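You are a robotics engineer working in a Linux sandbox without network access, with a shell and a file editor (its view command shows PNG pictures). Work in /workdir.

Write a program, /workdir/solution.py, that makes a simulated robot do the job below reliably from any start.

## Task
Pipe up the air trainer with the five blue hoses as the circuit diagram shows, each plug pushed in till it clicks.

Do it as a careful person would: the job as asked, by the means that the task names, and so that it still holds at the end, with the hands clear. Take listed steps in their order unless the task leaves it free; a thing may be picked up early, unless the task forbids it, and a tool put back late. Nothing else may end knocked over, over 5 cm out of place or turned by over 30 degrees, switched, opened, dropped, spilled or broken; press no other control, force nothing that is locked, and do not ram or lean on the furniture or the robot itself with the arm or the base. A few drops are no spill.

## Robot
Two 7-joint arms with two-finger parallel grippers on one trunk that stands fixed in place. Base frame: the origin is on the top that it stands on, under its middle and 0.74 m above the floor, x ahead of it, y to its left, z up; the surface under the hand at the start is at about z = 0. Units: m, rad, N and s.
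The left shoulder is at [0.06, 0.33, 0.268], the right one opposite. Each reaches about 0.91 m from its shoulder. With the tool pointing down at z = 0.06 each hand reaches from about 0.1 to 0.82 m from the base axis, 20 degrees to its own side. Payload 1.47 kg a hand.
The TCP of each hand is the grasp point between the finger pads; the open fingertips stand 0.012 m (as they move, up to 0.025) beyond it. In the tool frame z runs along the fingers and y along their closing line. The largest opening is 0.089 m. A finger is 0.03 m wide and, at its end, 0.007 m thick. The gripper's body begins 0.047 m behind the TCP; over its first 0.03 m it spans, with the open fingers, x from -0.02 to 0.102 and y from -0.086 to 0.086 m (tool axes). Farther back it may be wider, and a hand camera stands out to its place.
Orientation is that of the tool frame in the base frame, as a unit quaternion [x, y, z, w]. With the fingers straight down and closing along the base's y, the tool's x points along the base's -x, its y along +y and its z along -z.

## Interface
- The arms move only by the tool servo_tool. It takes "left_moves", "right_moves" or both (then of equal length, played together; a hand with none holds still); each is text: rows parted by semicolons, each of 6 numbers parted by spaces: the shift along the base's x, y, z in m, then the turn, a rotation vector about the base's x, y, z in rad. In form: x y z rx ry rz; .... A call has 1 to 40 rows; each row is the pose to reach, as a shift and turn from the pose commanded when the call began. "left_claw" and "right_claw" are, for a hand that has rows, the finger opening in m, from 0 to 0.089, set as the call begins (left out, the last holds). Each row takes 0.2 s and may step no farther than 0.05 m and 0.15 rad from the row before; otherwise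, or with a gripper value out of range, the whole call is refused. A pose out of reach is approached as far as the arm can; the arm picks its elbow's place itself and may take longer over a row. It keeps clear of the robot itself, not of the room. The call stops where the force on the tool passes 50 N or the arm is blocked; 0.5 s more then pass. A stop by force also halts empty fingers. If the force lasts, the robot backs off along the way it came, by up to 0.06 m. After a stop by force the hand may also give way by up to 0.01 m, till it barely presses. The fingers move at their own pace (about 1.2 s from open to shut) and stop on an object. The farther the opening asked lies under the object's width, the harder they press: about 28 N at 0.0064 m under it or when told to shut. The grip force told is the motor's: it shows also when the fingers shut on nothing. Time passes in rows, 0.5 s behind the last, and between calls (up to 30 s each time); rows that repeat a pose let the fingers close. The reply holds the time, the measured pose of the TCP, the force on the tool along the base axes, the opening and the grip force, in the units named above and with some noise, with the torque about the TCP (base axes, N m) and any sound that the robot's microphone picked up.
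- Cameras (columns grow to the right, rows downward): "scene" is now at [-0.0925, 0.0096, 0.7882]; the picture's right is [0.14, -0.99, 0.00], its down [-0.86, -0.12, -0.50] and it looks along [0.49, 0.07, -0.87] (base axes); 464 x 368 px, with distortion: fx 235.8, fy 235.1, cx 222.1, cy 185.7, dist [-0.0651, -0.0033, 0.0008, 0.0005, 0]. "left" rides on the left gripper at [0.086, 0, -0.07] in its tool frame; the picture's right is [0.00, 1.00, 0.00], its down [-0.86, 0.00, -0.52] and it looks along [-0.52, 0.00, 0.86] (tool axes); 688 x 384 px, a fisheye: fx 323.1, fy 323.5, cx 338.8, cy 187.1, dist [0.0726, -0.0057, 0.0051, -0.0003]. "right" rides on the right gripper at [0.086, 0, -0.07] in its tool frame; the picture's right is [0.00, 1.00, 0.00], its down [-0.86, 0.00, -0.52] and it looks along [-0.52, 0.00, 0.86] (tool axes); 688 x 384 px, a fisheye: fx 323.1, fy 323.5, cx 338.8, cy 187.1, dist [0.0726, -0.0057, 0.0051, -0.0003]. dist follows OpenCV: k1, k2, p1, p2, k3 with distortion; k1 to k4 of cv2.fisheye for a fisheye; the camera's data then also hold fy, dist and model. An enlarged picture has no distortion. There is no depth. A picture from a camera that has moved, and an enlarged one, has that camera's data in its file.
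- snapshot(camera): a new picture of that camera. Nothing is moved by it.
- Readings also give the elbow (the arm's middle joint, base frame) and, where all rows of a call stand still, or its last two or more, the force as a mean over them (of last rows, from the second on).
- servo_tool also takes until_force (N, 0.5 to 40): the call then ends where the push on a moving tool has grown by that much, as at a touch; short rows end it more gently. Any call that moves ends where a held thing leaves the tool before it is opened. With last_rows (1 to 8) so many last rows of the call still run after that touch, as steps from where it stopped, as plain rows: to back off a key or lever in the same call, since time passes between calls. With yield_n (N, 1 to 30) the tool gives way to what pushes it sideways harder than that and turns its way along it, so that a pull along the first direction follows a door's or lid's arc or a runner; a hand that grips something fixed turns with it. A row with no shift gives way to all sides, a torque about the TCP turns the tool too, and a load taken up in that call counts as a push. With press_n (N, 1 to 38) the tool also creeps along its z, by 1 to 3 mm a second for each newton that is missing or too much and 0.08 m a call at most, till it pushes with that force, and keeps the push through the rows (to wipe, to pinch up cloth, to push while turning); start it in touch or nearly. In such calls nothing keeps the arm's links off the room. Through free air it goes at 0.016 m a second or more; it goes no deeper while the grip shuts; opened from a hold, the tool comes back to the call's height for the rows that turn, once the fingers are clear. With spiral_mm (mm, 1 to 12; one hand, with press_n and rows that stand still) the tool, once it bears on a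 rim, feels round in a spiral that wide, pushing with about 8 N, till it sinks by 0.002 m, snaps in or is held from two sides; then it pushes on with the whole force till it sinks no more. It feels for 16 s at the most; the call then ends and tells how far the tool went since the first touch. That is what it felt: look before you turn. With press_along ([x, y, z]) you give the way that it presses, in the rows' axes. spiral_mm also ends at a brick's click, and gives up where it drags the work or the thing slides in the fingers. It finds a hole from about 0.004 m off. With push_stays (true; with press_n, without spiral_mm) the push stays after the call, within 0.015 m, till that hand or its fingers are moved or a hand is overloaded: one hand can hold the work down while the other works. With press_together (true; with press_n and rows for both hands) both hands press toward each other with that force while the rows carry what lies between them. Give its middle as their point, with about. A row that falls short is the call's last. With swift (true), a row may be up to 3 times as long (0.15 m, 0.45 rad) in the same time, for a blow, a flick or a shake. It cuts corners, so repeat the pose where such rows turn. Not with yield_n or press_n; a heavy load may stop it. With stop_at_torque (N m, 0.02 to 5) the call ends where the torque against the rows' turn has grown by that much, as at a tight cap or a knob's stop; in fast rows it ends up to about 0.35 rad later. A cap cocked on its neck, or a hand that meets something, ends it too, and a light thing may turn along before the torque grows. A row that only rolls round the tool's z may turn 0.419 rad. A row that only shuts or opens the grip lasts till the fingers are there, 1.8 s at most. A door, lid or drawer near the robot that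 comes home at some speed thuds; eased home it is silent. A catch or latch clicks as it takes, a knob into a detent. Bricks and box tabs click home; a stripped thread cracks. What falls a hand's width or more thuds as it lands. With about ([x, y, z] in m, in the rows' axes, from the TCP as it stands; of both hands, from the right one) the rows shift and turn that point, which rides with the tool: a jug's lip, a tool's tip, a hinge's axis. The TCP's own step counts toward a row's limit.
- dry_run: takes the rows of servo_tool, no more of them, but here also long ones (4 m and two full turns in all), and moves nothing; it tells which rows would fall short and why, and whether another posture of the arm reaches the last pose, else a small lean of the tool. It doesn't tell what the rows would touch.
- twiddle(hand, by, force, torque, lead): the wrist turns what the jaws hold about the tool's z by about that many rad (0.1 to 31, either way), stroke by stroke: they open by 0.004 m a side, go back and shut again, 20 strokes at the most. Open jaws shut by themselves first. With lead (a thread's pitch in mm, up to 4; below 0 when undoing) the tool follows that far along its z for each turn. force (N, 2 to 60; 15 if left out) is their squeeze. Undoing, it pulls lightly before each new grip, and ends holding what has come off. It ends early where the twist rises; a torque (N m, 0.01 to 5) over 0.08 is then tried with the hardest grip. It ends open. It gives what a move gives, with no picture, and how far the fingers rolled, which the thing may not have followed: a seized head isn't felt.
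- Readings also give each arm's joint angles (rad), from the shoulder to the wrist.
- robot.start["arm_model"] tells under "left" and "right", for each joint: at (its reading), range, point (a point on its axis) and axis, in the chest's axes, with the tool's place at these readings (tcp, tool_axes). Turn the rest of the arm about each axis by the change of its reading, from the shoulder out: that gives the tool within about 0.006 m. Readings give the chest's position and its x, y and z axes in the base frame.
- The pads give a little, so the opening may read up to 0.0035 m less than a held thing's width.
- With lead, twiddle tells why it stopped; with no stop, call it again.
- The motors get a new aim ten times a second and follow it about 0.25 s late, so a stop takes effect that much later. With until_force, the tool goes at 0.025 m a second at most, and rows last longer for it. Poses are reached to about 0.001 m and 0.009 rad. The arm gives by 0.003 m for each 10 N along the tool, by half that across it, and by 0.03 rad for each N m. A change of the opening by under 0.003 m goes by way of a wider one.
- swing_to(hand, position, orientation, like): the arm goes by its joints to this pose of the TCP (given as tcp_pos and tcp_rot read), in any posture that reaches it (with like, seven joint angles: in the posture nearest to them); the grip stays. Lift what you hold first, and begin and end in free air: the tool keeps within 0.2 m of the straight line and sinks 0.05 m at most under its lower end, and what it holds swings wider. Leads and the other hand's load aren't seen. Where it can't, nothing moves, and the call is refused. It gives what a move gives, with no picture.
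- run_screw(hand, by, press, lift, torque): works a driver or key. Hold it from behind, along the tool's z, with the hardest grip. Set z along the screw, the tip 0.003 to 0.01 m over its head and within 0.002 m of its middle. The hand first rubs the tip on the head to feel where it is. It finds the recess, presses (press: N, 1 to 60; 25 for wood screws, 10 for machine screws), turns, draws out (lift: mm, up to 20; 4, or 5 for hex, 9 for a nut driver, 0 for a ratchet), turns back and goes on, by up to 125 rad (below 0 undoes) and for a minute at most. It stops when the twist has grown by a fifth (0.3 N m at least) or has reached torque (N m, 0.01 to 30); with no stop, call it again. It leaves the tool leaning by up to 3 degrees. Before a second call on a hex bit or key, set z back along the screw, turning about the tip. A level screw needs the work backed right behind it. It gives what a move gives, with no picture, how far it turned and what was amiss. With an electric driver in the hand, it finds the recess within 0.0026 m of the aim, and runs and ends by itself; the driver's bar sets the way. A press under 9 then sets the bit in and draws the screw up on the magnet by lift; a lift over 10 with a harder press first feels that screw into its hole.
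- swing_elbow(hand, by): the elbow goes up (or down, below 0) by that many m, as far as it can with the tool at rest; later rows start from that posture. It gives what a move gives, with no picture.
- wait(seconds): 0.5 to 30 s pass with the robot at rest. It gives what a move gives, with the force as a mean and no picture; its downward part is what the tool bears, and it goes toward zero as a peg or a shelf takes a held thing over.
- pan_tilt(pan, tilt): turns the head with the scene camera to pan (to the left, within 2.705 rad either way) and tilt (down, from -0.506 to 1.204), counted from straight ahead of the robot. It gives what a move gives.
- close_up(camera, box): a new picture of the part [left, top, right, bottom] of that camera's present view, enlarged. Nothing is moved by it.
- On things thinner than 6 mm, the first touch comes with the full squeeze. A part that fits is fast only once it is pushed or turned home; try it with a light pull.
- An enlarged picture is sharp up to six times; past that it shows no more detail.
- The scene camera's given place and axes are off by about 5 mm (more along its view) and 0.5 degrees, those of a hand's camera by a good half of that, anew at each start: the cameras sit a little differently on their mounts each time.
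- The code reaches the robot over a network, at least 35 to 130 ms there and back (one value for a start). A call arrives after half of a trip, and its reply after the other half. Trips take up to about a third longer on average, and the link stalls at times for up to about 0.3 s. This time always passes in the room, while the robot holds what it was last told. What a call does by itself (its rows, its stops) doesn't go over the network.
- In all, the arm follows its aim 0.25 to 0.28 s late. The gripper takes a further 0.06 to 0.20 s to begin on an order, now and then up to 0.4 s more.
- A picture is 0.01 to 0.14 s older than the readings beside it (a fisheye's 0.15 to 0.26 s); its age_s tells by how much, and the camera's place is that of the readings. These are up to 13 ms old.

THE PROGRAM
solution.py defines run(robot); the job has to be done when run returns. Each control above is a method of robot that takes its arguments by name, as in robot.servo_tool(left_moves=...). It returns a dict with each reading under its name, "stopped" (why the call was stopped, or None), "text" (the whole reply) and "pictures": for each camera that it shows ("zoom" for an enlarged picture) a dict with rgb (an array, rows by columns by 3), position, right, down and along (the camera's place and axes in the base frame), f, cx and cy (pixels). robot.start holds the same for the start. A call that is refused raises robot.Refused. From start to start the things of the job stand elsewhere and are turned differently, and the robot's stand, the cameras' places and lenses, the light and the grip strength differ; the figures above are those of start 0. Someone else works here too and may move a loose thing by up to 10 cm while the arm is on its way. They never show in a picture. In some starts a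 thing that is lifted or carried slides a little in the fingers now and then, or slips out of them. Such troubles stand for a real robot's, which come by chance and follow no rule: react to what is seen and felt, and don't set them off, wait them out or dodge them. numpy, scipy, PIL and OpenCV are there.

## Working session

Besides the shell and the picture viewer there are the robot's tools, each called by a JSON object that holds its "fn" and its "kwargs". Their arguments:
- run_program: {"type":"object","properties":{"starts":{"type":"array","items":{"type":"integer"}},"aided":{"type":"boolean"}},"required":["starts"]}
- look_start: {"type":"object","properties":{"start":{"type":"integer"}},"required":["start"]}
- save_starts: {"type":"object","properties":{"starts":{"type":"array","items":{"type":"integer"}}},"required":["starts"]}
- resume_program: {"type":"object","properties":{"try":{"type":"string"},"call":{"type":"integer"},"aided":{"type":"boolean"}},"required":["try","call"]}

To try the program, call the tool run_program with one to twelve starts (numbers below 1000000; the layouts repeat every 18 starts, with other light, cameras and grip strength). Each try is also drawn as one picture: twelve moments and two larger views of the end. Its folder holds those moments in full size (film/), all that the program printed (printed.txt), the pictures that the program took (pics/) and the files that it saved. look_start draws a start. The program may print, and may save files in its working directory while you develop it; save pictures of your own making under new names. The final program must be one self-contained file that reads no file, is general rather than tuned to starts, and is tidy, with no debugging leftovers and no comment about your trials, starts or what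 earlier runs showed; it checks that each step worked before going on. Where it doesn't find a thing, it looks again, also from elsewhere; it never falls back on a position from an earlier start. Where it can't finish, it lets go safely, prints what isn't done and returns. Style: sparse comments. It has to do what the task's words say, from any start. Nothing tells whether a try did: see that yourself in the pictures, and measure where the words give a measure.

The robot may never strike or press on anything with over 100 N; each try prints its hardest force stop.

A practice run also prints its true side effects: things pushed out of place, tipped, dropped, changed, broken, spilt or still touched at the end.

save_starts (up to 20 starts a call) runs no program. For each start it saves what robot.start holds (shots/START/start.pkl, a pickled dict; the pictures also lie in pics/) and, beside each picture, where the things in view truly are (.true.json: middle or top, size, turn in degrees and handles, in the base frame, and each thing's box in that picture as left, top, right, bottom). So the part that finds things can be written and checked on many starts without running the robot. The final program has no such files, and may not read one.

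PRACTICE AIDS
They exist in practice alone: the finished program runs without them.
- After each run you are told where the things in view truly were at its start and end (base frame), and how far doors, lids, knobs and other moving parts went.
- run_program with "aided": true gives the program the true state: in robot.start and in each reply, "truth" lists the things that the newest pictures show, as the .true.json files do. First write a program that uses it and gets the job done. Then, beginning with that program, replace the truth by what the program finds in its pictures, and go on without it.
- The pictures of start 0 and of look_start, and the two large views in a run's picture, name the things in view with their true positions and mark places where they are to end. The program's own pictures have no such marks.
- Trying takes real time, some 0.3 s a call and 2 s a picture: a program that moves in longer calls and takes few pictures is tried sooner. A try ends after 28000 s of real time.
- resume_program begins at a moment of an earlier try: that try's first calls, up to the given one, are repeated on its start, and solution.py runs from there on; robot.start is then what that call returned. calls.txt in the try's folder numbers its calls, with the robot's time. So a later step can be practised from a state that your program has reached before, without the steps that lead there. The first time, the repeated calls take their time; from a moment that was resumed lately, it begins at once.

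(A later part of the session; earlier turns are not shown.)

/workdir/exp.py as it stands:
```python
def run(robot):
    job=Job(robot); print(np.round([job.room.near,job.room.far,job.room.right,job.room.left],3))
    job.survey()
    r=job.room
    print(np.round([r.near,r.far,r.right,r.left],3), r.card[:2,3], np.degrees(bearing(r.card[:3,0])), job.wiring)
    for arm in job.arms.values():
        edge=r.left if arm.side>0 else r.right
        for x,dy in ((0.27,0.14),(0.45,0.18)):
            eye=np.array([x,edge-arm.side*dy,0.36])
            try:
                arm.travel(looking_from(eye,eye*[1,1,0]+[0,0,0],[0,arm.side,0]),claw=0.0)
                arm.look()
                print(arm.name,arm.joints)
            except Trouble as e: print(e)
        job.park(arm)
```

```bash
cd /workdir && ls -la . src runs && cat src/a_base.py src/b_arm.py
```

```text
.:
total 68
drwxr-xr-x  8 agent agent 4096 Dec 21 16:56 .
drwxr-xr-x 22 root  root  4096 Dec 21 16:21 ..
-rw-r--r--  1 agent agent  680 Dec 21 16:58 exp.py
-rw-r--r--  1 agent agent 2238 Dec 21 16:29 geo.py
-rw-r--r--  1 agent agent 5553 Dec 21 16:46 lib0.py
drwxr-xr-x  2 agent agent 4096 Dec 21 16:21 pics
drwxr-xr-x  8 agent agent 4096 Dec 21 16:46 runs
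drwxr-xr-x 20 agent agent 4096 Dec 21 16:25 shots
-rw-r--r--  1 agent agent  642 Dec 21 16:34 show.py
-rw-r--r--  1 agent agent 6704 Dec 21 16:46 solution.py
drwxr-xr-x  2 agent agent 4096 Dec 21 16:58 src
drwxr-xr-x  3 agent agent 4096 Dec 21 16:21 start0
-rw-r--r--  1 agent agent 2822 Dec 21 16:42 survey.py
-rw-r--r--  1 agent agent  728 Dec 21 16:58 t1.py
drwxr-xr-x  2 agent agent 4096 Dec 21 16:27 tmp

runs:
total 32
drwxr-xr-x 8 agent agent 4096 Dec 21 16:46 .
drwxr-xr-x 8 agent agent 4096 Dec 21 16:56 ..
drwxr-xr-x 3 agent agent 4096 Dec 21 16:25 002_start1
drwxr-xr-x 4 agent agent 4096 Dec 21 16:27 003_start0
drwxr-xr-x 4 agent agent 4096 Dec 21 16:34 004_start0
drwxr-xr-x 4 agent agent 4096 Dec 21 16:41 005_start0
drwxr-xr-x 4 agent agent 4096 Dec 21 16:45 006_start0
drwxr-xr-x 4 agent agent 4096 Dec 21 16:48 007_start0

src:
total 44
drwxr-xr-x 2 agent agent  4096 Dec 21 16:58 .
drwxr-xr-x 8 agent agent  4096 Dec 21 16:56 ..
-rw-r--r-- 1 agent agent  6527 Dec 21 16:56 a_base.py
-rw-r--r-- 1 agent agent 12667 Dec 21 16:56 b_arm.py
-rw-r--r-- 1 agent agent  7344 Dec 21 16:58 c_board.py
-rw-r--r-- 1 agent agent  3258 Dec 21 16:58 e_job.py
"""Pipes up the air trainer as its circuit diagram shows.

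The plugs lie flat and the ports face up, so each plug is picked up by its nut
with one hand and passed to the other, which takes the sleeve from behind and
pushes the plug in. The loose end of a hose is laid beside the trainer meanwhile.
"""
import itertools

import cv2
import numpy as np
from scipy import ndimage
from scipy.optimize import least_squares, minimize
from scipy.spatial.transform import Rotation

UP = np.array([0.0, 0.0, 1.0])
SIDES = {"left": 1, "right": -1}

# The trainer, in its own frame: x away from the operator, y to the left.
PORTS = {
    "cylinder A": (0.075, 0.080), "cylinder B": (0.075, -0.070),
    "supply P1": (0.0, 0.135), "supply P2": (-0.050, 0.135),
    "main valve X": (0.0, 0.035), "main valve P": (0.0, -0.015),
    "main valve A": (0.0, -0.065), "main valve B": (0.0, -0.115),
    "button valve P": (-0.075, 0.050), "button valve A": (-0.075, 0.005),
}
PORT_Z = 0.058
BOARD_HALF = np.array([0.115, 0.17])
CARD_HALF_WIDTH, CARD_HEIGHT, CARD_LEAN = 0.21, 0.265, 0.5

# A plug's frame has its origin between sleeve and nut, and x toward the tip.
PLUG_R, SLEEVE, NUT, TIP = 0.006, 0.020, 0.008, 0.020
HOSE_R, HOSE_LENGTH = 0.002, 0.32

FINGER_END = 0.025
CAMERA_AT = np.array([0.086, 0.0, -0.07])
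CAMERA_LOOK = np.array([-0.516, 0.0, 0.856])


class Trouble(Exception):
    """A step did not work."""


# ---------------------------------------------------------------- geometry

def unit(v):
    v = np.asarray(v, float)
    return v / np.linalg.norm(v)


def heading(angle):
    return np.array([np.cos(angle), np.sin(angle), 0.0])


def bearing(v):
    return np.arctan2(v[1], v[0])


def wrap(angle):
    return (angle + np.pi) % (2 * np.pi) - np.pi


def turn(vector):
    return cv2.Rodrigues(np.array(vector, float))[0]


def turn_of(matrix):
    return Rotation.from_matrix(matrix).as_rotvec()


def axes(z, toward_x):
    z = unit(z)
    x = unit(np.asarray(toward_x, float) - z * np.dot(toward_x, z))
    return np.column_stack([x, np.cross(z, x), z])


def pose(rotation, position):
    out = np.eye(4)
    out[:3, :3], out[:3, 3] = rotation, position
    return out


def flat_pose(x, y, yaw, z=0.0):
    return pose(turn(UP * yaw), [x, y, z])


def shifted(frame, by):
    return pose(frame[:3, :3], frame[:3, 3] + by)


def carry(frame, points):
    return np.asarray(points, float) @ frame[:3, :3].T + frame[:3, 3]


def inverse(frame):
    return np.linalg.inv(frame)


def between(a, b, share):
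    spin = turn_of(b[:3, :3] @ a[:3, :3].T)
    return pose(turn(spin * share) @ a[:3, :3], a[:3, 3] + (b[:3, 3] - a[:3, 3]) * share)


def gap(a, b):
    """Distance and angle between two frames."""
    return (np.linalg.norm(a[:3, 3] - b[:3, 3]),
            np.linalg.norm(turn_of(b[:3, :3] @ a[:3, :3].T)))


def looking_from(eye, target, top):
    """The tool's pose for a hand camera at eye that faces target, its picture's top toward top."""
    rotation = axes(np.subtract(target, eye), top) @ axes(CAMERA_LOOK, [1, 0, 0]).T
    return pose(rotation, eye - rotation @ CAMERA_AT)


class View:
    """A picture and its camera; mount is a correction of the camera's pose in its own axes."""

    def __init__(self, picture, mount=np.zeros(6)):
        self.picture = picture
        self.rgb = np.asarray(picture["rgb"])
        given = np.column_stack([picture["right"], picture["down"], picture["along"]])
        left, _, right = np.linalg.svd(given)
        self.axes = left @ right @ turn(mount[3:])
        self.eye = np.asarray(picture["position"], float) + left @ right @ mount[:3]
        self.focal = np.array([picture["f"], picture.get("fy", picture["f"])])
        self.centre = np.array([picture["cx"], picture["cy"]])
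        self.fisheye = picture.get("model") == "fisheye"
        self.dist = np.asarray(picture.get("dist", np.zeros(5)), float)

    def project(self, points):
        local = (np.asarray(points, float) - self.eye) @ self.axes
        d = self.dist
        if self.fisheye:
            radius = np.hypot(local[..., 0], local[..., 1]) + 1e-12
            angle = np.arctan2(radius, local[..., 2])
            bent = angle * np.polyval([d[3], d[2], d[1], d[0], 1], np.minimum(angle, 1.4) ** 2)
            flat = local[..., :2] * (bent / radius)[..., None]
        else:
            flat = local[..., :2] / np.maximum(local[..., 2:], 1e-4)
            x, y = flat[..., 0], flat[..., 1]
            r2 = np.minimum(x * x + y * y, 2.5)
            k = np.polyval([d[4], d[1], d[0], 1], r2)
            flat = np.stack([x * k + 2 * d[2] * x * y + d[3] * (r2 + 2 * x * x),
                             y * k + 2 * d[3] * x * y + d[2] * (r2 + 2 * y * y)], -1)
        return flat * self.focal + self.centre

    def sees(self, points, margin=0):
        uv = self.project(points)
        size = np.array(self.rgb.shape[1::-1]) - 1
        return np.all((uv >= margin) & (uv <= size - margin), -1)

    def box_round(self, points):
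        """A square part of the picture that holds the points."""
        uv = self.project(points).reshape(-1, 2)
        size = np.array(self.rgb.shape[1::-1])
        side = min(np.ptp(uv, axis=0).max(), size.min())
        corner = np.clip((uv.min(0) + uv.max(0) - side) / 2, 0, size - side)
        return [int(v) for v in (*corner, *(corner + side))]


class Sheet:
    """A view redrawn on the x-y plane of a frame; rows run along y, columns along x."""

    def __init__(self, view, frame, half, cell):
        self.frame, self.cell = frame, cell
        self.middle = np.round(np.asarray(half) / cell).astype(int)
        cols, rows = np.meshgrid(np.arange(2 * self.middle[0] + 1), np.arange(2 * self.middle[1] + 1))
        self.points = self.point(np.stack([cols, rows], -1))
        uv = view.project(self.points).astype(np.float32)
        self.rgb = cv2.remap(view.rgb, uv[..., 0], uv[..., 1], cv2.INTER_LINEAR,
                             borderMode=cv2.BORDER_REPLICATE).astype(np.float32)
        self.seen = view.sees(self.points)

    def point(self, cells):
        local = (np.asarray(cells, float) - self.middle) * self.cell
        return local @ self.frame[:3, :2].T + self.frame[:3, 3]

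    def cell_of(self, points):
        return (np.asarray(points) - self.frame[:3, 3]) @ self.frame[:3, :2] / self.cell + self.middle

    def read(self, image, points):
        return sample(image, self.cell_of(points))


def sample(image, uv):
    return ndimage.map_coordinates(image, [uv[..., 1], uv[..., 0]], order=1, mode="nearest")


# ---------------------------------------------------------------- arms

HAND_BALLS = np.array([
    [0, 0, -0.245, 0.055], [0, 0, -0.195, 0.048], [0, 0, -0.15, 0.046],
    [0, 0.018, -0.11, 0.04], [0, -0.018, -0.11, 0.04], [-0.038, 0, -0.097, 0.027],
    [0, 0.03, -0.068, 0.028], [0, -0.03, -0.068, 0.028],
    [0, 0.048, -0.035, 0.02], [0, -0.048, -0.035, 0.02], [0, 0, -0.005, 0.024],
    [0.09, 0, -0.081, 0.021], [0.06, 0, -0.103, 0.012]])
ARM_RADII = np.array([0.07, 0.07, 0.095, 0.075, 0.07, 0.06, 0.07])
BALL_RADII = np.concatenate([ARM_RADII, HAND_BALLS[:, 3]])


class Chain:
    """An arm's kinematics, from the model that the robot gives."""

    def __init__(self, model, chest):
        self.zero = np.array(model["at"])
        self.limits = np.array(model["range"]) + [0.07, -0.07]
        self.points = carry(chest, model["point"])
        self.axes = np.array([chest[:3, :3] @ unit(a) for a in model["axis"]])
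        tool = Rotation.from_matrix(np.array(model["tool_axes"]).T).as_matrix()
        self.tool = chest @ pose(tool, model["tcp"])
        self.shoulder = self.points[0]

    def forward(self, joints):
        rotation, shift = np.eye(3), np.zeros(3)
        points, lines = np.empty((7, 3)), np.empty((7, 3))
        for i, (point, axis) in enumerate(zip(self.points, self.axes)):
            points[i], lines[i] = rotation @ point + shift, rotation @ axis
            rotation = rotation @ turn(axis * (joints[i] - self.zero[i]))
            shift = points[i] - rotation @ point
        return pose(rotation, shift) @ self.tool, points, lines

    def solve(self, target, seed, swivel=None):
        """Joints that reach target from seed, the third one near swivel if given; else None."""
        joints = np.array(seed, float)
        for step in range(50):
            tool, points, lines = self.forward(joints)
            error = np.concatenate([target[:3, 3] - tool[:3, 3],
                                    0.3 * cv2.Rodrigues(target[:3, :3] @ tool[:3, :3].T)[0].ravel()])
            jacobian = np.vstack([np.cross(lines, tool[:3, 3] - points).T, 0.3 * lines.T])
            back = jacobian.T @ np.linalg.inv(jacobian @ jacobian.T + 2e-5 * np.eye(6))
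            pull = np.zeros(7)
            if swivel is not None and step < 35:
                pull[2] = swivel - joints[2]
            change = back @ (error - jacobian @ pull) + pull
            joints = np.clip(joints + change * min(1, 0.5 / (np.abs(change).max() + 1e-9)), *self.limits.T)
            if np.abs(change).max() < 2e-3:
                break
        return joints if np.linalg.norm(error) < 1.5e-3 else None

    def posture(self, target, swivel=0.0):
        """The elbow-up joints for target, or None."""
        out = bearing(carry(target, [0, 0, -0.2]) - self.shoulder)
        seed = np.array([out * self.axes[0][2], -0.3, 0, 2.2, 0, 1.2, 0])
        tool = self.forward(seed)[0]
        spin = tool[:3, :3].T @ axes(tool[:3, 2], target[:3, 0])
        roll = np.arctan2(spin[1, 0], spin[0, 0]) * np.sign(self.axes[6] @ self.tool[:3, 2])
        for start in (roll, -np.sign(roll) * 2.7):
            seed[6] = np.clip(start, *self.limits[6])
            joints = self.solve(target, seed, swivel)
            if joints is not None and abs(joints[4]) < 2.2 and joints[5] > 0.15:
                return joints
        return None

    def balls(self, joints):
        tool, points, _ = self.forward(joints)
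        shoulder, elbow, wrist = points[0], points[3], points[4]
        upper = [shoulder + (elbow - shoulder) * s for s in (0.35, 0.7, 1)]
        fore = [elbow + (wrist - elbow) * s for s in (0.25, 0.5, 0.75, 1)]
        return np.vstack([upper, fore, carry(tool, HAND_BALLS[:, :3])])


class Room:
    """What the arms have to keep clear of."""

    def __init__(self, table):
        self.near, self.far, self.right, self.left = table
        self.board = None
        self.card = None

    def off_board(self, points):
        local = carry(inverse(self.board), points)
        return np.linalg.norm(np.maximum(np.abs(local[..., :2]) - BOARD_HALF, 0), axis=-1)

    def off_card(self, points):
        x, y, z = np.moveaxis(carry(inverse(self.card), points), -1, 0)
        outside = [np.abs(y) - CARD_HALF_WIDTH, z - CARD_HEIGHT,
                   z * np.sin(CARD_LEAN) - x * np.cos(CARD_LEAN)]
        return np.linalg.norm(np.maximum(outside, 0), axis=0)

    def off_edge(self, points):
        x, y = points[..., 0], points[..., 1]
        return np.min([x - self.near, self.far - x, y - self.right, self.left - y], axis=0)

    def clearance(self, points, radii, board_top=PORT_Z):
        x, y, z = points.T
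        room = [self.left + 0.01 - y, self.far + 0.01 - x, z + 0.02,
                np.hypot(np.maximum(np.abs(x + 0.02) - 0.03, 0), y) - 0.035]
        if self.board is not None:
            room.append(np.hypot(self.off_board(points), np.maximum(z - board_top, 0)))
        if self.card is not None:
            room.append(self.off_card(points))
        return (np.min(room, axis=0) - radii).min()


class Arm:
    def __init__(self, job, name):
        self.job, self.name, self.side = job, name, SIDES[name]
        start = job.robot.start
        chest = pose(np.array(start["chest axes"]).T, start["chest position"])
        self.chain = Chain(start["arm_model"][name], chest)
        self.mount = np.zeros(6)
        self.other = None

    def reading(self, what):
        return np.asarray(self.job.readings[f"{self.name}_{what}"], float)

    @property
    def pose(self):
        return pose(Rotation.from_quat(self.reading("tcp_rot")).as_matrix(), self.reading("tcp_pos"))

    @property
    def joints(self):
        return self.reading("joint angles")

    @property
    def width(self):
        return float(self.reading("grip_width"))

    def clearance(self, joints, board_top=PORT_Z, with_other=True):
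        balls = self.chain.balls(joints)
        least = self.job.room.clearance(balls, BALL_RADII, board_top)
        hand, radii = balls[len(ARM_RADII):], HAND_BALLS[:, 3]
        for chain in (self.chain, self.other.chain):
            column = np.clip(hand, chain.shoulder * [1, 1, 0], chain.shoulder)
            least = min(least, (np.linalg.norm(hand - column, axis=1) - radii).min() - 0.075)
        if with_other:
            apart = np.linalg.norm(balls[:, None] - self.other.chain.balls(self.other.joints), axis=2)
            least = min(least, (apart - BALL_RADII - BALL_RADII[:, None]).min())
        return least

    def posture(self, target, margin=0.005, **how):
        for swivel in (0.0, 0.6, -0.6):
            joints = self.chain.posture(target, swivel)
            if joints is None and swivel == 0:
                return None
            if joints is not None and self.clearance(joints, **how) > margin:
                return joints
        return None

    def trace(self, frames, joints, margin=0.0, **how):
        """The joints after a straight way through frames, or None if it is not free."""
        here = self.chain.forward(joints)[0]
        for frame in frames:
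            far, angle = gap(here, frame)
            count = int(max(far / 0.05, angle / 0.3)) + 1
            for i in range(count):
                joints = self.chain.solve(between(here, frame, (i + 1) / count), joints)
                if joints is None or self.clearance(joints, **how) < margin:
                    return None
            here = frame
        return joints

    def move(self, *frames, claw=None, step=0.04, rest=0, **options):
        """Goes straight through frames, easing in and out, and stands for rest rows."""
        way = [self.pose, *(frames or [self.pose])]
        marks = np.cumsum([0] + [max(far / step, angle / (3.3 * step), 1e-6)
                                 for far, angle in map(gap, way, way[1:])])
        count = int(np.ceil(marks[-1] + 2)) if marks[-1] > 2 else int(np.ceil(marks[-1]))
        pace = np.minimum(np.minimum(np.arange(1, count + 1), np.arange(count, 0, -1)) / 3, 1)
        goals = []
        for mark in np.cumsum(pace) / pace.sum() * marks[-1]:
            i = min(np.searchsorted(marks, mark), len(way) - 1) - 1
            goals.append(between(way[i], way[i + 1], (mark - marks[i]) / (marks[i + 1] - marks[i])))
        goals += [goals[-1]] * rest
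        base, heard = way[0], ""
        if claw is not None:
            options[self.name + "_claw"] = claw
        while goals:
            rows = []
            while goals and len(rows) < 40 and gap(base, goals[0])[1] < 2.8:
                last = goals.pop(0)
                rows.append([*(last[:3, 3] - base[:3, 3]), *turn_of(last[:3, :3] @ base[:3, :3].T)])
            text = "; ".join(" ".join(f"{v:.5f}" for v in row) for row in rows)
            reply = self.job.call("servo_tool", **{self.name + "_moves": text}, **options)
            heard += reply["text"]
            if reply["stopped"]:
                break
            base = last
        return {"stopped": reply["stopped"], "text": heard}

    def go(self, *frames, **options):
        """As move, but the last frame has to be reached."""
        stopped = self.move(*frames, **options)["stopped"]
        far, angle = gap(self.pose, frames[-1])
        if stopped or far > 0.012 or angle > 0.08:
            raise Trouble(f"the {self.name} hand ended {far:.3f} m and {angle:.2f} rad short ({stopped})")

    def settle_on(self, frame, within=0.0005):
        for _ in range(3):
            far, angle = gap(self.pose, frame)
            if far < within and angle < 0.01:
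                return
            self.move(frame, rest=2)

    def grip(self, opening):
        self.move(claw=opening)
        return self.width

    def swing(self, target, joints):
        self.job.call("swing_to", hand=self.name, position=target[:3, 3].tolist(), like=joints.tolist(),
                      orientation=Rotation.from_matrix(target[:3, :3]).as_quat().tolist())

    def route(self, target, goal, board_top):
        """A list of joints that leads freely to goal, over raised places if need be."""
        start = self.joints
        floor = min(0.008, self.clearance(start, board_top) - 0.003, self.clearance(goal, board_top) - 0.003)

        def free(a, b):
            steps = np.linspace(a, b, int(np.abs(b - a).max() / 0.12) + 3)
            lowest = min(self.chain.forward(q)[0][2, 3] for q in (a, b)) - 0.03
            return all(self.clearance(q, board_top) > floor and self.chain.forward(q)[0][2, 3] > lowest
                       for q in steps)

        def raised(frame, joints):
            toward = (self.job.home(self)[:3, 3] - frame[:3, 3]) * [1, 1, 0]
            lifts = [UP * 0.12, UP * 0.2 + toward * 0.5, toward + UP * max(0.4 - frame[2, 3], 0)]
            solved = [self.chain.solve(shifted(frame, lift), joints, goal[2]) for lift in lifts]
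            return [[]] + [[q] for q in solved if q is not None]

        pairs = itertools.product(enumerate(raised(self.pose, start)), enumerate(raised(target, goal)))
        for (_, first), (_, second) in sorted(pairs, key=lambda p: p[0][0] + p[1][0]):
            stops = [start, *first, *second, goal]
            if all(map(free, stops, stops[1:])):
                return stops
        return None

    def travel(self, target, board_top=0.14, **options):
        """Goes to target by a free way, into the elbow-up posture."""
        goal = self.posture(target, margin=0.0)
        stops = None if goal is None else self.route(target, goal, board_top)
        if stops is None:
            raise Trouble(f"the {self.name} hand has no free way to {np.round(target[:3, 3], 2)}")
        frames = [self.chain.forward(q)[0] for a, b in zip(stops, stops[1:])
                  for q in np.linspace(a, b, int(np.abs(b - a).max() / 0.25) + 2)[1:]]
        self.go(*frames[:-1], target, **options)
        if np.abs(self.joints - goal).max() > 0.5:
            self.swing(target, goal)

    def look(self, pause=True):
        if pause:
            self.job.call("wait", seconds=0.5)
        return View(self.job.call("snapshot", camera=self.name)["pictures"][self.name], self.mount)

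    def zoom(self, points):
        """An enlarged picture of the points from where the hand stands."""
        wide = self.job.robot.start["pictures"][self.name]
        tool = self.pose
        right, along = tool[:3, 1], tool[:3, :3] @ unit(CAMERA_LOOK)
        lens = View({**wide, "position": carry(tool, CAMERA_AT), "right": right,
                     "down": np.cross(along, right), "along": along}, self.mount)
        reply = self.job.call("close_up", camera=self.name, box=lens.box_round(points))
        return View(reply["pictures"]["zoom"], self.mount)
```

```bash
cd /workdir && cat src/c_board.py src/e_job.py src/exp.py; cat geo.py show.py
```

```text
# ---------------------------------------------------------------- table, trainer and diagram

LAYOUT = np.array(list(PORTS.values()))
DIAGRAM_SCALE, DIAGRAM_MIDDLE = 1.08, 0.143


def blueness(rgb):
    rgb = np.asarray(rgb, np.float32)
    return (rgb[..., 2] - rgb[..., 0]) / (rgb[..., 2] + rgb[..., 0] + 30)


def greenness(rgb):
    rgb = np.asarray(rgb, np.float32)
    return (2 * rgb[..., 1] - rgb[..., 0] - rgb[..., 2]) / (rgb.sum(-1) + 30)


def peaks(score, floor, size):
    top = (score == cv2.dilate(score, np.ones((size, size), np.uint8))) & (score > floor)
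    cells = np.argwhere(top)
    return cells[np.argsort(-score[top])][:, ::-1]


def find_table(view):
    """The green top's near, far, right and left edges."""
    sheet = Sheet(view, flat_pose(0.35, 0, 0), (0.6, 0.9), 0.004)
    green = cv2.GaussianBlur(greenness(sheet.rgb), (0, 0), 1)
    level = np.percentile(green[sheet.seen], [20, 90]).mean()
    mask = ndimage.binary_opening((green > level) & sheet.seen, iterations=3)
    points = sheet.points[mask]
    if len(points) < 5000:
        raise Trouble("the table is not in view")
    return (*np.percentile(points[:, 0], [0.2, 99.8]), *np.percentile(points[:, 1], [0.2, 99.8]))


def find_rings(sheet, hole, rim, floor):
    """The middles of blue rings round a hole that is not blue."""
    blue = blueness(sheet.rgb)
    reach = int(rim[1] / sheet.cell) + 1
    y, x = np.mgrid[-reach:reach + 1, -reach:reach + 1] * sheet.cell
    radius, sector = np.hypot(x, y), np.floor(np.arctan2(y, x) / (np.pi / 3)) % 6

    def mean(mask):
        return cv2.filter2D(blue, -1, (mask / mask.sum()).astype(np.float32))

    arcs = [mean((radius > rim[0]) & (radius < rim[1]) & (sector == k)) for k in range(6)]
    score = (np.min(arcs, axis=0) - mean(radius < hole)) * sheet.seen
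    return peaks(score.astype(np.float32), floor, 2 * reach + 1)[:30]


def match_layout(found, tolerance, scales=(0.95, 1.05)):
    """Matches 2-D points with the ports: {port index: point index}, and their similarity."""
    points, model = found @ [1, 1j], LAYOUT @ [1, 1j]
    best = (0, None, None)
    for i, j in itertools.permutations(range(len(points)), 2):
        for a, b in itertools.combinations(range(len(model)), 2):
            factor = (points[j] - points[i]) / (model[b] - model[a])
            if scales[0] < abs(factor) < scales[1] and abs(model[b] - model[a]) > 0.09:
                offset = points[i] - factor * model[a]
                misses = np.abs((factor * model + offset)[:, None] - points)
                score = np.maximum(1 - (misses.min(1) / tolerance) ** 2, 0).sum()
                if score > best[0]:
                    pairs = {k: int(row.argmin()) for k, row in enumerate(misses) if row.min() < tolerance}
                    best = (score, pairs, (offset, factor))
    return best[1] or {}, best[2]


def port_points(board):
    return carry(board, np.column_stack([LAYOUT, np.full(len(LAYOUT), PORT_Z)]))


def find_board(view, around, half=(0.26, 0.36), least=7):
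    """The trainer's rough pose, or None."""
    sheet = Sheet(view, flat_pose(*around, 0, PORT_Z), half, 0.0008)
    rings = sheet.point(find_rings(sheet, 0.0028, (0.0042, 0.0068), 0.03))
    pairs, fit = match_layout(rings[:, :2], 0.006)
    if len(pairs) < least:
        return None
    return flat_pose(fit[0].real, fit[0].imag, np.angle(fit[1]))


def centre_hole(view, guess):
    """The middle of a port's mouth near guess, or None if its rim is not seen whole."""
    blue = blueness(view.rgb)
    spokes = np.array([heading(a) for a in np.linspace(0, 2 * np.pi, 36, endpoint=False)])
    radii = np.arange(0.0015, 0.0065, 0.0001)
    design = np.column_stack([spokes[:, :2], np.ones(len(spokes))])
    middle = np.array(guess, float)
    for _ in range(4):
        profile = sample(blue, view.project(middle + spokes[:, None] * radii[:, None]))
        rise = np.maximum(np.gradient(profile, axis=1), 0) ** 2 + 1e-12
        rim = rise @ radii / rise.sum(1)
        fit = np.linalg.lstsq(design, rim, rcond=None)[0]
        middle[:2] += fit[:2]
    round_enough = np.std(design @ fit - rim) < 0.0004 and 0.0034 < fit[2] < 0.0048
    return middle if round_enough and view.sees(middle, 6) else None


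def sight_ports(view, board):
    """{port index: pixel} for the open ports in a hand camera's view."""
    sheet = Sheet(view, shifted(board, UP * PORT_Z), BOARD_HALF + 0.03, 0.0006)
    rings = sheet.point(find_rings(sheet, 0.0028, (0.0044, 0.0066), 0.05))
    pairs, _ = match_layout(rings[:, :2], 0.003)
    holes = {k: centre_hole(view, rings[i]) for k, i in pairs.items()}
    expected = port_points(board)
    return {k: view.project(hole) for k, hole in holes.items()
            if hole is not None and np.linalg.norm(hole - expected[k]) < 0.03}


def fit_survey(sightings, board):
    """The trainer's pose and both hand cameras' mounts, from (hand, picture, pixels) sightings."""
    def unpack(x):
        return flat_pose(*x[:3]), dict(zip(SIDES, x[3:].reshape(2, 6)))

    def misses(x):
        frame, mounts = unpack(x)
        ports = port_points(frame)
        seen = [View(picture, mounts[hand]).project(ports[list(pixels)]) - list(pixels.values())
                for hand, picture, pixels in sightings]
        return np.concatenate([np.concatenate(seen).ravel(), x[3:] * 50])

    start = np.concatenate([board[:2, 3], [bearing(board[:3, 0])], np.zeros(12)])
    fit = least_squares(misses, start, loss="soft_l1", f_scale=0.3, x_scale=1e-3)
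    return *unpack(fit.x), np.median(np.abs(fit.fun))


def diagram_face(card):
    """The drawing's frame, laid out like the trainer's: x up the card, y to the left."""
    return card @ pose(turn([0, CARD_LEAN - np.pi / 2, 0]), [0, 0, 0]) @ flat_pose(DIAGRAM_MIDDLE, 0, 0)


def read_diagram(view, guess):
    """The card's pose and the pairs of ports that its lines join, or None."""
    sheet = Sheet(view, diagram_face(guess), (0.24, 0.36), 0.0008)
    cells = find_rings(sheet, 0.006, (0.0088, 0.013), 0.02)
    pairs, _ = match_layout((cells - sheet.middle) * sheet.cell, 0.012, (0.85, 1.35))
    if len(pairs) < 8:
        return None
    pixels = view.project(sheet.point(cells[list(pairs.values())]))
    drawn = np.column_stack([LAYOUT * DIAGRAM_SCALE, np.zeros(len(LAYOUT))])

    def misses(x):
        return (view.project(carry(diagram_face(flat_pose(*x)), drawn[list(pairs)])) - pixels).ravel()

    card = flat_pose(*least_squares(misses, [*guess[:2, 3], 0], loss="soft_l1").x)
    sheet = Sheet(view, diagram_face(card), (0.125, 0.185), 0.0006)
    blue = cv2.GaussianBlur(blueness(sheet.rgb), (0, 0), 1)
    paper, ink = np.percentile(blue, [50, 99])
    circles = sheet.cell_of(carry(sheet.frame, drawn))
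    apart = np.linalg.norm(sheet.cell_of(sheet.points)[..., None, :] - circles, axis=-1) * sheet.cell
    for share in (0.5, 0.35, 0.65):
        lines, count = ndimage.label((blue > paper + share * (ink - paper)) & (apart.min(-1) > 0.016),
                                     np.ones((3, 3)))
        ends = [np.flatnonzero(apart[lines == k].min(0) < 0.018) for k in range(1, count + 1)]
        joined = [pair for pair in ends if len(pair) == 2]
        if sorted(k for pair in joined for k in pair) == list(range(len(PORTS))):
            return card, [tuple(list(PORTS)[k] for k in pair) for pair in joined]
    return None


# ---------------------------------------------------------------- the job

class Job:
    def __init__(self, robot):
        self.robot, self.readings = robot, robot.start
        self.room = Room(find_table(View(robot.start["pictures"]["scene"])))
        self.arms = {name: Arm(self, name) for name in SIDES}
        self.arms["left"].other, self.arms["right"].other = self.arms["right"], self.arms["left"]
        self.wiring = []

    def call(self, tool, **arguments):
        try:
            reply = getattr(self.robot, tool)(**arguments)
        except self.robot.Refused as refusal:
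            raise Trouble(f"{tool} was refused: {refusal}") from None
        if "left_tcp_pos" in reply:
            self.readings = reply
        return reply

    def home(self, arm):
        y = min(0.40, self.room.left - 0.15) if arm.side > 0 else -0.42
        return pose(axes(-UP, [0, -arm.side, 0]), [0.30, y, 0.40])

    def park(self, arm, **options):
        arm.travel(self.home(arm), **options)

    def scene_zoom(self, points):
        wide = View(self.call("snapshot", camera="scene")["pictures"]["scene"])
        uv = wide.project(points)
        box = np.clip([uv.min(0), uv.max(0)], 0, wide.rgb.shape[1::-1]).astype(int)
        return View(self.call("close_up", camera="scene", box=box.ravel().tolist())["pictures"]["zoom"])

    def clear_view(self):
        for arm in self.arms.values():
            here = arm.pose
            arm.go(shifted(here, [min(0.38 - here[0, 3], 0), 0, 0.40 - here[2, 3]]))
            arm.swing(arm.pose, arm.posture(arm.pose, margin=-0.02))
            self.park(arm)
        self.call("pan_tilt", pan=0.0, tilt=1.0)

    def survey(self):
        self.clear_view()
        self.room = Room(find_table(View(self.call("snapshot", camera="scene")["pictures"]["scene"])))
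        room = self.room
        middle = (room.left + room.right) / 2
        view = self.scene_zoom(corners(flat_pose(0.3, middle, 0, PORT_Z), (0.2, 0.26)))
        room.board = find_board(view, (0.3, middle))
        guess = flat_pose(room.far - 0.23, middle, 0)
        view = self.scene_zoom(corners(diagram_face(guess), (0.19, 0.3)))
        room.card, self.wiring = read_diagram(view, guess)
        self.calibrate()

    def calibrate(self):
        middle = self.room.board[:3, 3] + UP * PORT_Z
        sightings = []
        for arm in self.arms.values():
            for top in (-np.pi / 2 - 1.2 * arm.side * np.array([1, 0, -1])) * arm.side:
                arm.travel(looking_from(middle + UP * 0.25 + heading(top) * 0.04, middle + heading(top) * -0.0, heading(top)), claw=0.0)
                view = arm.look()
                sightings.append((arm.name, view.picture, sight_ports(view, self.room.board)))
                print(len(sightings[-1][2]))
            self.park(arm)
        self.room.board, mounts, miss = fit_survey([s for s in sightings if s[2]], self.room.board)
        print(self.room.board[:2, 3], np.degrees(bearing(self.room.board[:3, 0])), {k: np.round(m * 1000, 1) for k, m in mounts.items()}, miss)
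        for name, mount in mounts.items():
            self.arms[name].mount = mount


def corners(frame, half):
    return carry(frame, [[a * half[0], b * half[1], 0] for a in (-1, 1) for b in (-1, 1)])


import numpy as np, cv2, json, pickle
def load(path):
    d=json.load(open(path[:-4]+'.json'))
    for k in ('position','right','down','along'): d[k]=np.array(d[k])
    d['rgb']=cv2.imread(path)[:,:,::-1].copy()
    return d
def axes(p):
    R=np.array([p['right'],p['down'],p['along']],float).T
    u,_,vt=np.linalg.svd(R); return u@vt
def project(p,X):
    X=np.asarray(X,float); sh=X.shape[:-1]
    c=(X.reshape(-1,3)-p['position'])@axes(p)
    d=p.get('dist'); fy=p.get('fy',p['f'])
    if p.get('model')=='fisheye':
        r=np.hypot(c[:,0],c[:,1])+1e-12; th=np.arctan2(r,c[:,2]); t2=th*th
        s=th*(1+t2*(d[0]+t2*(d[1]+t2*(d[2]+t2*d[3]))))/r
        x,y=c[:,0]*s,c[:,1]*s
    else:
        z=np.maximum(c[:,2],1e-6); x,y=c[:,0]/z,c[:,1]/z
        if d is not None:
            r2=np.minimum(x*x+y*y,3); k=1+r2*(d[0]+r2*(d[1]+r2*d[4]))
            x,y=x*k+2*d[2]*x*y+d[3]*(r2+2*x*x), y*k+d[2]*(r2+2*y*y)+2*d[3]*x*y
    return np.stack([p['f']*x+p['cx'],fy*y+p['cy']],-1).reshape(sh+(2,))
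def rays(p,uv):
    uv=np.asarray(uv,float).reshape(-1,2); d=p.get('dist'); fy=p.get('fy',p['f'])
    K=np.array([[p['f'],0,p['cx']],[0,fy,p['cy']],[0,0,1]])
    if p.get('model')=='fisheye': n=cv2.fisheye.undistortPoints(uv[:,None],K,np.array(d,float))[:,0]
    else: n=cv2.undistortPoints(uv[:,None],K,np.array(d if d is not None else [0]*5,float))[:,0]
    v=np.c_[n,np.ones(len(n))]@axes(p).T
    return v/np.linalg.norm(v,axis=1)[:,None]
def on_plane(p,uv,z):
    v=rays(p,uv); return p['position']+v*((z-p['position'][2])/v[:,2])[:,None]
def top(p,z,x0,x1,y0,y1,res):
    xs=np.arange(x1,x0,-res); ys=np.arange(y1,y0,-res)
    X,Y=np.meshgrid(xs,ys,indexing='ij')
    uv=project(p,np.stack([X,Y,np.full_like(X,z)],-1)).astype(np.float32)
    return cv2.remap(p['rgb'],uv[...,0],uv[...,1],cv2.INTER_LINEAR)
def tile(ims,n,path,w=None):
    if w: ims=[cv2.resize(i,(w,int(i.shape[0]*w/i.shape[1])),interpolation=cv2.INTER_AREA) for i in ims]
    H=max(i.shape[0] for i in ims); W=max(i.shape[1] for i in ims)
    ims=[np.pad(i,((0,H-i.shape[0]),(0,W-i.shape[1]),(0,0))) for i in ims]
    while len(ims)%n: ims.append(np.zeros_like(ims[0]))
    cv2.imwrite(path,np.vstack([np.hstack(ims[i:i+n]) for i in range(0,len(ims),n)])[:,:,::-1])
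import sys,glob,os
from geo import *
# show.py run n w names...
run=sys.argv[1]
d=sorted(glob.glob('runs/*'))[-1] if run=='-' else glob.glob(f'runs/{int(run):03d}_*')[0]
n=int(sys.argv[2]); w=int(sys.argv[3])
fs=[]
for a in sys.argv[4:]:
    fs+=sorted(glob.glob(f'{d}/{a}') if '.' in a else glob.glob(f'{d}/pics/{a}*.png'))
ims=[]
for f in fs:
    im=cv2.imread(f)[:,:,::-1].copy()
    im=cv2.resize(im,(w,int(im.shape[0]*w/im.shape[1])),interpolation=cv2.INTER_AREA if w<im.shape[1] else cv2.INTER_CUBIC)
    cv2.putText(im,os.path.basename(f)[:-4],(3,14),0,0.45,(255,255,0),1)
    ims.append(im)
tile(ims,n,'tmp/a.png'); print(d,len(ims))cat: src/exp.py: No such file or directory
```

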